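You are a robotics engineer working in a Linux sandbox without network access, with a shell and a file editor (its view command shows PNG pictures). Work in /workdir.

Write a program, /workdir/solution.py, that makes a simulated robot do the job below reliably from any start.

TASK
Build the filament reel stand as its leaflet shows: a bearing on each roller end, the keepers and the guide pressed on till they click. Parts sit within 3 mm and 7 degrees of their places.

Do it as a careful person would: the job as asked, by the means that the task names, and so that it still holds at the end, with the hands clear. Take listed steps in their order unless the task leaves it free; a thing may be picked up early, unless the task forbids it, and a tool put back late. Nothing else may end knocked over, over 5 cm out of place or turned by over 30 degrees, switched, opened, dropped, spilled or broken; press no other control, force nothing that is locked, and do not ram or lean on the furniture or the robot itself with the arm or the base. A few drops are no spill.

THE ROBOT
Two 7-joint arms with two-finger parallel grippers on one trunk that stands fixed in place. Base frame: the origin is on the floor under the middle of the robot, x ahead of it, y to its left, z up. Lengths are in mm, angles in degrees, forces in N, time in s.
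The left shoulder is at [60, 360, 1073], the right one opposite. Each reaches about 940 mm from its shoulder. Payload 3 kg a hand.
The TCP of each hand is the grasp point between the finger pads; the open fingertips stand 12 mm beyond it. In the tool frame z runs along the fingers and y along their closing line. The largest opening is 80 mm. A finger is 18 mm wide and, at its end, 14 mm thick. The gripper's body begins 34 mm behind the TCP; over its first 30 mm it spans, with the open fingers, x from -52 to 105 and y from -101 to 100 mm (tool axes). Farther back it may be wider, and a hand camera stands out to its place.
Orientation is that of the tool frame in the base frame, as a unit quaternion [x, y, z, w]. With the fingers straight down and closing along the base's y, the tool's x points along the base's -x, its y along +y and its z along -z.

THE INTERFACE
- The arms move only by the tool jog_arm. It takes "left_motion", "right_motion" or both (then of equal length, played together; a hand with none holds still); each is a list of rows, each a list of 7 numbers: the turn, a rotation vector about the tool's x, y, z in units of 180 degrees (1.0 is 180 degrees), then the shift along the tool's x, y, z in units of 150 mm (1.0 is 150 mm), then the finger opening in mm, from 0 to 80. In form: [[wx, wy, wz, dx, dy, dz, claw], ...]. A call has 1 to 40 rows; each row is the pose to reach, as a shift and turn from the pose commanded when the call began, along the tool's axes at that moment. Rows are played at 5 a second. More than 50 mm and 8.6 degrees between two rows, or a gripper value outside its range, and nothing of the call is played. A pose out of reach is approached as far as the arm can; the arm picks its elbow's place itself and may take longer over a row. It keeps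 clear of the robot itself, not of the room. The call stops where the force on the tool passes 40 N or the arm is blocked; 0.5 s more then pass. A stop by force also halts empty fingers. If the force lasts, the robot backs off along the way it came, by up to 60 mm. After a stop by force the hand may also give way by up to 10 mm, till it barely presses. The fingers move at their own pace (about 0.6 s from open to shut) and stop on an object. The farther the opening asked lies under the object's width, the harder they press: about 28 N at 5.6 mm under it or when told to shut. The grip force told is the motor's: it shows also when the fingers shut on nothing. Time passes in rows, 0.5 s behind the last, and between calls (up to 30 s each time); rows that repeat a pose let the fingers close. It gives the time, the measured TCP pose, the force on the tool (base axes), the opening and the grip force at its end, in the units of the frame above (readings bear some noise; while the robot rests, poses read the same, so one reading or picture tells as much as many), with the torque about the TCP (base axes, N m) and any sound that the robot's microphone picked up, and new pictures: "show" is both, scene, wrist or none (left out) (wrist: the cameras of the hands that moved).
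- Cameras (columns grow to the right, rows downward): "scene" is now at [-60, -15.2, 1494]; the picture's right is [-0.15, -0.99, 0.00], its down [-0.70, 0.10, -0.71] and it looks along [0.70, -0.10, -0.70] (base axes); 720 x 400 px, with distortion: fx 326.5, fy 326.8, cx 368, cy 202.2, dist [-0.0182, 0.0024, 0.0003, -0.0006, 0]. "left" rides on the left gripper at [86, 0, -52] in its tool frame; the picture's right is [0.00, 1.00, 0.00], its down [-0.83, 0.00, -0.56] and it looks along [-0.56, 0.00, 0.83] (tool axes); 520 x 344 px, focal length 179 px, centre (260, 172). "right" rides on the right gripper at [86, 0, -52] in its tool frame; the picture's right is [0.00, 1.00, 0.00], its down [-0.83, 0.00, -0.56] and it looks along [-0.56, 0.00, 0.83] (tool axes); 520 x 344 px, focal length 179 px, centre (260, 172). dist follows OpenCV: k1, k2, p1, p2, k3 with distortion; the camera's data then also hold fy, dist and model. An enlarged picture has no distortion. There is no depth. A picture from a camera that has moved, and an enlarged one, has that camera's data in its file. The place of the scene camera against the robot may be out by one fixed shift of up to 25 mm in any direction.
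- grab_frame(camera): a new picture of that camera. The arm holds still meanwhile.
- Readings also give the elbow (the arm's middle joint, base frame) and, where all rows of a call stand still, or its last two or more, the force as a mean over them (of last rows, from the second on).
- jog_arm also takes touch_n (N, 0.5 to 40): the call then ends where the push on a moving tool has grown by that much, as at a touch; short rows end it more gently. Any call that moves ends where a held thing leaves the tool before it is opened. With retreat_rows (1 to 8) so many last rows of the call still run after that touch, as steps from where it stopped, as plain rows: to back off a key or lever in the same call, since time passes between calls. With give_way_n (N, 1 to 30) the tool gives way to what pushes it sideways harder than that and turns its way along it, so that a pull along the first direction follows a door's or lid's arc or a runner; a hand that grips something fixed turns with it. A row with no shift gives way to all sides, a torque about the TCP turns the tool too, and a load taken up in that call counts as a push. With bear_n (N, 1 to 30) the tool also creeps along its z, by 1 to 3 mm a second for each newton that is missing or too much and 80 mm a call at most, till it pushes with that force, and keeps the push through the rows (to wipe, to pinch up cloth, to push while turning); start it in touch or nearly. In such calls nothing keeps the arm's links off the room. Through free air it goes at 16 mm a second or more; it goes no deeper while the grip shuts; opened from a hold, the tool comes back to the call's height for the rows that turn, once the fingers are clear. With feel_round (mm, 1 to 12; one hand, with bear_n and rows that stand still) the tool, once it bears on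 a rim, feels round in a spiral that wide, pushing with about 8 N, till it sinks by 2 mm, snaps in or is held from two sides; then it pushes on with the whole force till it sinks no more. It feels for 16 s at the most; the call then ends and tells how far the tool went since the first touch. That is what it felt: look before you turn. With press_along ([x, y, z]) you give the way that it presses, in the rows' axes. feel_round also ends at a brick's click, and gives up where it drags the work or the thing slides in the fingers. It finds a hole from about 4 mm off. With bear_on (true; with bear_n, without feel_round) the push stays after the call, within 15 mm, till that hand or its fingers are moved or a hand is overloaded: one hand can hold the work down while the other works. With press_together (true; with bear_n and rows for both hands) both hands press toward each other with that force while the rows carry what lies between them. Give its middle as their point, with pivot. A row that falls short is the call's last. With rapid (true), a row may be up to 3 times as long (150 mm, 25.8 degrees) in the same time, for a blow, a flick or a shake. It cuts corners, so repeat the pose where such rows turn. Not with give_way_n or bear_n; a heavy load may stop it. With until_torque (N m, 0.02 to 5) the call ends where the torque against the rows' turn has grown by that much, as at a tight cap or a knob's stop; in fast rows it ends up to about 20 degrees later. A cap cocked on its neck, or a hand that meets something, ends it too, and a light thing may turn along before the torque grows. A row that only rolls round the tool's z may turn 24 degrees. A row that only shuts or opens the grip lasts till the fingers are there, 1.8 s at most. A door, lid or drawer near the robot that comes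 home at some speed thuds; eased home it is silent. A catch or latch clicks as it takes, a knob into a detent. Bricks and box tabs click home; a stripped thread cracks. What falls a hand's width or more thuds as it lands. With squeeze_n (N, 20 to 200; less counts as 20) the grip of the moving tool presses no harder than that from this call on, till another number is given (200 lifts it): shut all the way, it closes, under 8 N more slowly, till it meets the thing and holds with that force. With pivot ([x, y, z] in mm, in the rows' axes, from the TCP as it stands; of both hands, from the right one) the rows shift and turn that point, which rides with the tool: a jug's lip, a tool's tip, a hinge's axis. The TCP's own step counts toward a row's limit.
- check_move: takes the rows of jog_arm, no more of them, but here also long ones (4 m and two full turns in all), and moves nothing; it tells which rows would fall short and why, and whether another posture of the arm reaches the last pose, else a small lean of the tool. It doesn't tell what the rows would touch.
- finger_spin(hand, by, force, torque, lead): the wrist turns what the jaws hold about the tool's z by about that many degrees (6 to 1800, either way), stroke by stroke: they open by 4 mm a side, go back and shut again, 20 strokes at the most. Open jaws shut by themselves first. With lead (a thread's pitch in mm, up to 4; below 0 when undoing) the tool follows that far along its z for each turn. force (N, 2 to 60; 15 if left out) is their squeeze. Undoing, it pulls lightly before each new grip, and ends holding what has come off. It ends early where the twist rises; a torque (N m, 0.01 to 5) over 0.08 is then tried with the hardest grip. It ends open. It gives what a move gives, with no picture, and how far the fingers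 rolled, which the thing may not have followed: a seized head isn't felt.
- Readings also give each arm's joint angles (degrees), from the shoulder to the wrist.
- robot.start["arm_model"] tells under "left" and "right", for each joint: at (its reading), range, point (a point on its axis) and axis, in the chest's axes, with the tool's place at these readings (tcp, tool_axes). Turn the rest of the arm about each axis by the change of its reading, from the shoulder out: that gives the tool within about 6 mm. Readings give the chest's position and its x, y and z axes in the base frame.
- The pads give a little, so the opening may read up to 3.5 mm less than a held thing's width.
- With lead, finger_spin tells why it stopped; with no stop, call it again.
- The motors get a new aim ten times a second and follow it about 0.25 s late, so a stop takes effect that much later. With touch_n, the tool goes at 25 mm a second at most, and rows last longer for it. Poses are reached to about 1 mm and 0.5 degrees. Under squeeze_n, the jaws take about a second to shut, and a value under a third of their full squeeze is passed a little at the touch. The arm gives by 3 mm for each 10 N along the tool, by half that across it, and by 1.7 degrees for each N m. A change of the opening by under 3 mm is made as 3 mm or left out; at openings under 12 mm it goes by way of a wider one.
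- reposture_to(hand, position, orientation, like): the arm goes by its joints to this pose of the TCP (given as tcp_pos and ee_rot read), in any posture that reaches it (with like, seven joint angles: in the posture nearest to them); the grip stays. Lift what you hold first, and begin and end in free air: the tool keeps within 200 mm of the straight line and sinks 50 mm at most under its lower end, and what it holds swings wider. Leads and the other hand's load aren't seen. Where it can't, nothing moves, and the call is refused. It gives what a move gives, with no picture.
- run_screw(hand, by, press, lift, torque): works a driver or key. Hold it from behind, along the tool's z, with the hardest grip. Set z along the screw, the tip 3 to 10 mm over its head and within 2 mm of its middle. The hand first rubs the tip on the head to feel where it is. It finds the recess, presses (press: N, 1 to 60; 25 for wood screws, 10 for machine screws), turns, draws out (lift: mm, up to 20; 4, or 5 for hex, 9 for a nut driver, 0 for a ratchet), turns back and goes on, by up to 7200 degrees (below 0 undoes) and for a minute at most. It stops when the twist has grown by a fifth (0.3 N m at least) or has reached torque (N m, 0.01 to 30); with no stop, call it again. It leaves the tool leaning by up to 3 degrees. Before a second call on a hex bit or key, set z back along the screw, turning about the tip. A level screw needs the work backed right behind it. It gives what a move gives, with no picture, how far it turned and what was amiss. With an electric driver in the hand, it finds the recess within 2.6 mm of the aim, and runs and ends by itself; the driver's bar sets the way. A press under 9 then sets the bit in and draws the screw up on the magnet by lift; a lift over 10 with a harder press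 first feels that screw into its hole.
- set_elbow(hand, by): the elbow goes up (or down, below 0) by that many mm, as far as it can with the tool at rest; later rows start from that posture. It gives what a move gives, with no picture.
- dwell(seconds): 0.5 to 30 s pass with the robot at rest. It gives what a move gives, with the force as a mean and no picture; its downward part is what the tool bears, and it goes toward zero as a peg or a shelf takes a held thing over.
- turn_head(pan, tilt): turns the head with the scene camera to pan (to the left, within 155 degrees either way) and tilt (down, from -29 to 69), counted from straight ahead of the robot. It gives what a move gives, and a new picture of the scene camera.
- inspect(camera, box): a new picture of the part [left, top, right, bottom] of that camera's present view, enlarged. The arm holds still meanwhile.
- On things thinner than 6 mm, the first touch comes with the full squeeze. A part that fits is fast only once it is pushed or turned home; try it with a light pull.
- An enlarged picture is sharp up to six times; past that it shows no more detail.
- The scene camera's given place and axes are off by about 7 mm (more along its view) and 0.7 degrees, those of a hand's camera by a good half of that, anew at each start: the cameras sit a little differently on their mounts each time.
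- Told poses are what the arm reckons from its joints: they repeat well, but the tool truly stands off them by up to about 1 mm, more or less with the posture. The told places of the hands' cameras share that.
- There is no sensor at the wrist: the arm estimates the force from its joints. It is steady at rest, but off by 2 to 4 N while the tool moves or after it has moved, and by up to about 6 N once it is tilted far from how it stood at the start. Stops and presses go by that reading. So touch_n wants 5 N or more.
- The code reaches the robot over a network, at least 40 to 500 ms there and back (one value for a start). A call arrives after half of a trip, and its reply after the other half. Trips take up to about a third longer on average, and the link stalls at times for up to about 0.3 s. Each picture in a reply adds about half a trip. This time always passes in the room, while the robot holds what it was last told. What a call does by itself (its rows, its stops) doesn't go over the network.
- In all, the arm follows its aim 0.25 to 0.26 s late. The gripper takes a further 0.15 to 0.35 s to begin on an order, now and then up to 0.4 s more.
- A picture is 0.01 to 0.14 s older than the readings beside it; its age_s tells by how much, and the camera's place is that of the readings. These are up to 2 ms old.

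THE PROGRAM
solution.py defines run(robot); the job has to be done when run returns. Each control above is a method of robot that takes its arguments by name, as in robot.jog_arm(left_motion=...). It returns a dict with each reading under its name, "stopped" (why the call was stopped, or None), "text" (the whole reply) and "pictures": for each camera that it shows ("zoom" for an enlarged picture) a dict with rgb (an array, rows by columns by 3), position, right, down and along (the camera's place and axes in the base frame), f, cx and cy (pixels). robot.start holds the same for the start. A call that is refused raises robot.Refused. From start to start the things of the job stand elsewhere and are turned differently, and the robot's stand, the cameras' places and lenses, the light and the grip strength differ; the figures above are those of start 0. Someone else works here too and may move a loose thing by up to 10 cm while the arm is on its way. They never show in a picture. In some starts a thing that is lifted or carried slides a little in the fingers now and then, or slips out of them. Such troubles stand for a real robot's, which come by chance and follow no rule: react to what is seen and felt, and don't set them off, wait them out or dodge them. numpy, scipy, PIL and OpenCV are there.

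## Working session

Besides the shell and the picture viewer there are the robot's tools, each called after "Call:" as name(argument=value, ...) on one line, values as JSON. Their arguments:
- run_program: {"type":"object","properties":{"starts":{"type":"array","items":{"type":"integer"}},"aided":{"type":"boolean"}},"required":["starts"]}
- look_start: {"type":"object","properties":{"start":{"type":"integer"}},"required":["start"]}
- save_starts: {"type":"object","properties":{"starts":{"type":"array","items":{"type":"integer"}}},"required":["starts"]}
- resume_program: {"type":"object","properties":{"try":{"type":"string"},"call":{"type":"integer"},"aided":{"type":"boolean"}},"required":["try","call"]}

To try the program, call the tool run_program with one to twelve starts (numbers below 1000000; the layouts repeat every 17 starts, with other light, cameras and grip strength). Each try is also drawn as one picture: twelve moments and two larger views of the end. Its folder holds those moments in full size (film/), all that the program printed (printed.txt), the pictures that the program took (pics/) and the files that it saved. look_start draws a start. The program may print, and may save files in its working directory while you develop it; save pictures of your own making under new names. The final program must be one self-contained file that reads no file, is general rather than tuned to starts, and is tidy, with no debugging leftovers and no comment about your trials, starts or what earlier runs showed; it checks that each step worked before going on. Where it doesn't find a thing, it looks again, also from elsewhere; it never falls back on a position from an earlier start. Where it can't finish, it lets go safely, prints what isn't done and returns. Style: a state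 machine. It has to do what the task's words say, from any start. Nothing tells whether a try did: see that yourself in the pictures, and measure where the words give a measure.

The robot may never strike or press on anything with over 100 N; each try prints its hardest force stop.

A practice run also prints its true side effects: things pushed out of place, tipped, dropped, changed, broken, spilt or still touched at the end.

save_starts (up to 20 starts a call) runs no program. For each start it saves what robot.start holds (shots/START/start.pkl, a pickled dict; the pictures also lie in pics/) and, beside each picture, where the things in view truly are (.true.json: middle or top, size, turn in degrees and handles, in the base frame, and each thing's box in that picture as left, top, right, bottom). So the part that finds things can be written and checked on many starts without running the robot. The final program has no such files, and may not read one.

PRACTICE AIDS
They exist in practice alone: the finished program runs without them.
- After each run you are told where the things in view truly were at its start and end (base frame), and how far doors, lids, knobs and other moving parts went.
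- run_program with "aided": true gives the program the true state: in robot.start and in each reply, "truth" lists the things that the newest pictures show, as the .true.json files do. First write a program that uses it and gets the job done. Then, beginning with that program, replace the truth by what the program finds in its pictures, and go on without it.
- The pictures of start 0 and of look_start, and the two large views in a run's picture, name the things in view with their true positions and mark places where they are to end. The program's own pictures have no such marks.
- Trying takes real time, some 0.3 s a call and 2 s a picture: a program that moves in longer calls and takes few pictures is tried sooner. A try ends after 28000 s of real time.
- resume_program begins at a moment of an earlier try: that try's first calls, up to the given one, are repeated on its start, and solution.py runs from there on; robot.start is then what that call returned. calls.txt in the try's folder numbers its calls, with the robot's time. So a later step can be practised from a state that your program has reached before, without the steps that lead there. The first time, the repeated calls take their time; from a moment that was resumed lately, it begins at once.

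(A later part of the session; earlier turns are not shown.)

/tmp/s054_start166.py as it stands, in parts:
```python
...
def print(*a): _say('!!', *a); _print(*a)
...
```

```bash
cd /workdir && cat > exp/check057.py <<'EOF'
import numpy as np
E = {
214: dict(base=(694,-94,751,1), cheek=[(677,-47,771,1),(678,-143,771,-179)], roller=[(732,-95,774,-180),(622,-96,774,-180)], bearing=[(732,-44,773,-179),(733,-145,773,-179),(622,-45,773,0),(623,-146,773,-179)], post=[(784,-93,775,1)], keeper=[(678,-145,789,-180),(677,-45,789,0)], guide=[(784,-93,808,-179)]),
215: dict(base=(673,-77,751,1), cheek=[(655,-29,771,1),(657,-125,771,-179)], roller=[(601,-79,774,1),(711,-78,774,-179)], bearing=[(710,-26,773,-179),(712,-127,774,-179),(600,-28,773,-179),(602,-129,773,-179)], post=[(762,-75,775,-89)], keeper=[(657,-127,789,-179),(655,-28,789,1)], guide=[(762,-75,808,1)]),
216: dict(base=(664,-68,751,-149), cheek=[(703,-101,772,-149),(654,-18,771,31)], roller=[(631,-89,774,-149),(726,-32,774,-149)], bearing=[(657,-132,773,-149),(752,-75,773,-149),(605,-44,773,31),(699,12,773,31)], post=[(587,-114,775,31)], keeper=[(704,-102,789,-149),(653,-17,789,31)], guide=[(587,-114,808,31)]),
217: dict(base=(659,-65,751,-166), cheek=[(664,-14,771,14),(688,-107,771,-166)], roller=[(729,-48,774,-166),(623,-75,774,-166)], bearing=[(635,-124,773,-166),(610,-25,773,15),(717,2,773,-165),(742,-96,773,-166)], post=[(573,-87,775,-165)], keeper=[(688,-109,789,-166),(664,-12,789,14)], guide=[(573,-87,808,15)]),
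218: dict(base=(658,-133,751,180), cheek=[(675,-85,772,0),(674,-181,771,180)], roller=[(730,-133,774,0),(620,-132,774,180)], bearing=[(730,-83,773,-1),(619,-184,773,180),(620,-82,773,-2),(729,-184,773,180)], post=[(569,-133,775,90)], keeper=[(675,-83,789,0),(674,-183,789,180)], guide=[(569,-133,808,179)]),
219: dict(base=(680,-150,751,180), cheek=[(697,-102,771,0),(697,-198,771,180)], roller=[(752,-151,774,-1),(642,-151,774,0)], bearing=[(642,-99,773,180),(752,-202,773,180),(753,-99,773,176),(642,-201,773,180)], post=[(591,-149,775,90)], keeper=[(697,-200,789,179),(697,-100,789,0)], guide=[(591,-149,808,180)]),
220: dict(base=(661,-134,751,179), cheek=[(679,-86,771,-1),(677,-182,771,179)], roller=[(733,-136,774,179),(623,-134,774,179)], bearing=[(734,-84,773,-1),(732,-186,773,179),(624,-83,773,-1),(622,-184,773,179)], post=[(572,-132,775,-1)], keeper=[(677,-184,789,179),(679,-84,789,-1)], guide=[(572,-132,808,0)]),
}
N = dict(cheek=[(-17,s*48,771.4) for s in (1,-1)], roller=[(x,0,774) for x in (-72,38)],
         bearing=[(x,s*50.5,773.3) for x in (-72,38) for s in (1,-1)], post=[(89.3,0,775)],
         keeper=[(-17,s*50,789) for s in (1,-1)], guide=[(89.3,0,808)])
for k,e in E.items():
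    b=e['base']; a=np.radians(b[3]); R=np.array([[np.cos(a),np.sin(a)],[-np.sin(a),np.cos(a)]])
    wd=wa=0
    for n,pl in N.items():
        for p in e[n]:
            l=np.r_[R@(np.array(p[:2])-b[:2]),p[2]]
            d=min(np.linalg.norm(l-q) for q in pl); m=90 if n=='post' else 180
            t=abs((p[3]-b[3]+m/2)%m-m/2); wd=max(wd,d); wa=max(wa,t)
    print(k,'worst mm %.1f'%wd,'worst deg',wa)
EOF
python exp/check057.py; grep -n -i "post" solution.py | head -20; cmp solution.py exp/final_v2.py && echo unchanged
```

```text
214 worst mm 1.7 worst deg 1.0
215 worst mm 1.7 worst deg 0
216 worst mm 1.5 worst deg 0
217 worst mm 1.2 worst deg 1.0
218 worst mm 1.2 worst deg 2.0
219 worst mm 1.5 worst deg 4.0
220 worst mm 0.8 worst deg 1.0
1:"""Builds the filament reel stand: cheeks, rollers, bearings, keepers, post and guide.
362:def post_shape():
479:POST = Kind("post", post_shape(), "blue", QUARTER_TURNS, entry=14, press=10,
499:POST.grasps += fan(shift(z=41), 14, LEANS + (60,))
523:    POST.grasps += fan(shift(z=41) @ turn(z=twist), 19, LEANS + (60,), 1,
530:    POST.grasps += fan(shift(z=39) @ turn(y=-90) @ half_turn, 14, [lean], 1, 4.5, seats=toward_top)
531:    POST.grasps += fan(shift(z=27) @ turn(x=90) @ half_turn, 54, [lean], 4, 4.5, seats=False)
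558:    (POST, [shift(106, 0, 8)]),
870:        """An elbow-up posture that reaches the target with the third joint at swivel, or None."""
1033:        """Goes by the joints, in stages, to this posture; tells whether the robot found a way."""
1038:                self.read(self.robot.reposture_to(
1263:def postures(kind, turns):
1274:def usual_postures(kind):
1276:            for pose in postures(kind, kind.stances[:1])]
1279:def any_postures(kind):
1281:            for pose in postures(kind, kind.stances[:1] + kind.tumbles)]
1304:    for posture in tried:
1305:        middle = apply(posture, kind.shape.middle)
1307:        skins = offsets[:, None] + apply(posture, kind.shape.skin)
1310:        filled.append((fills[best], offsets[best], posture))
unchanged
```

View /workdir/runs/057_start220/film.png

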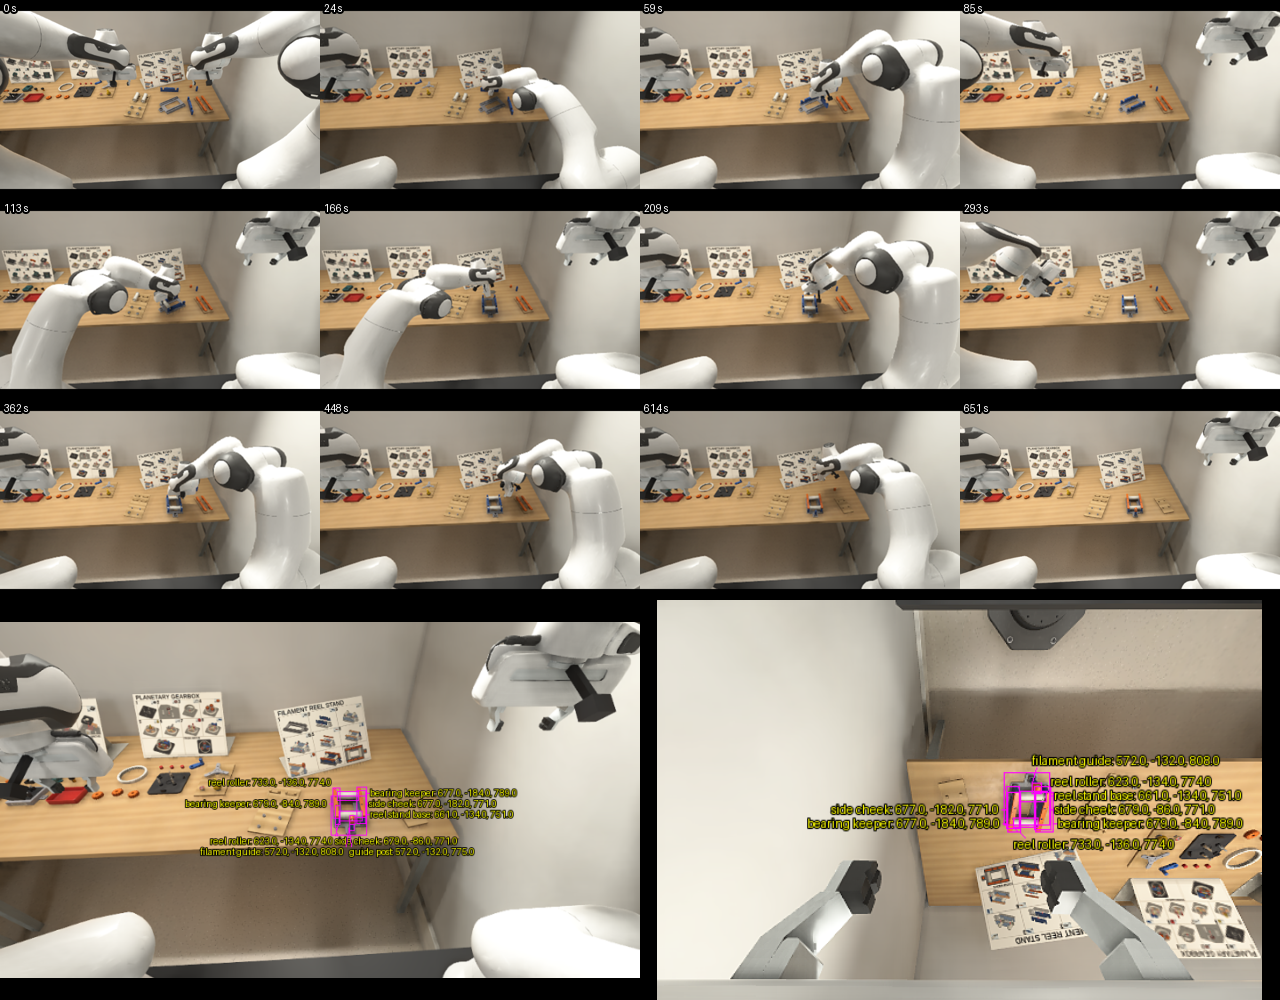

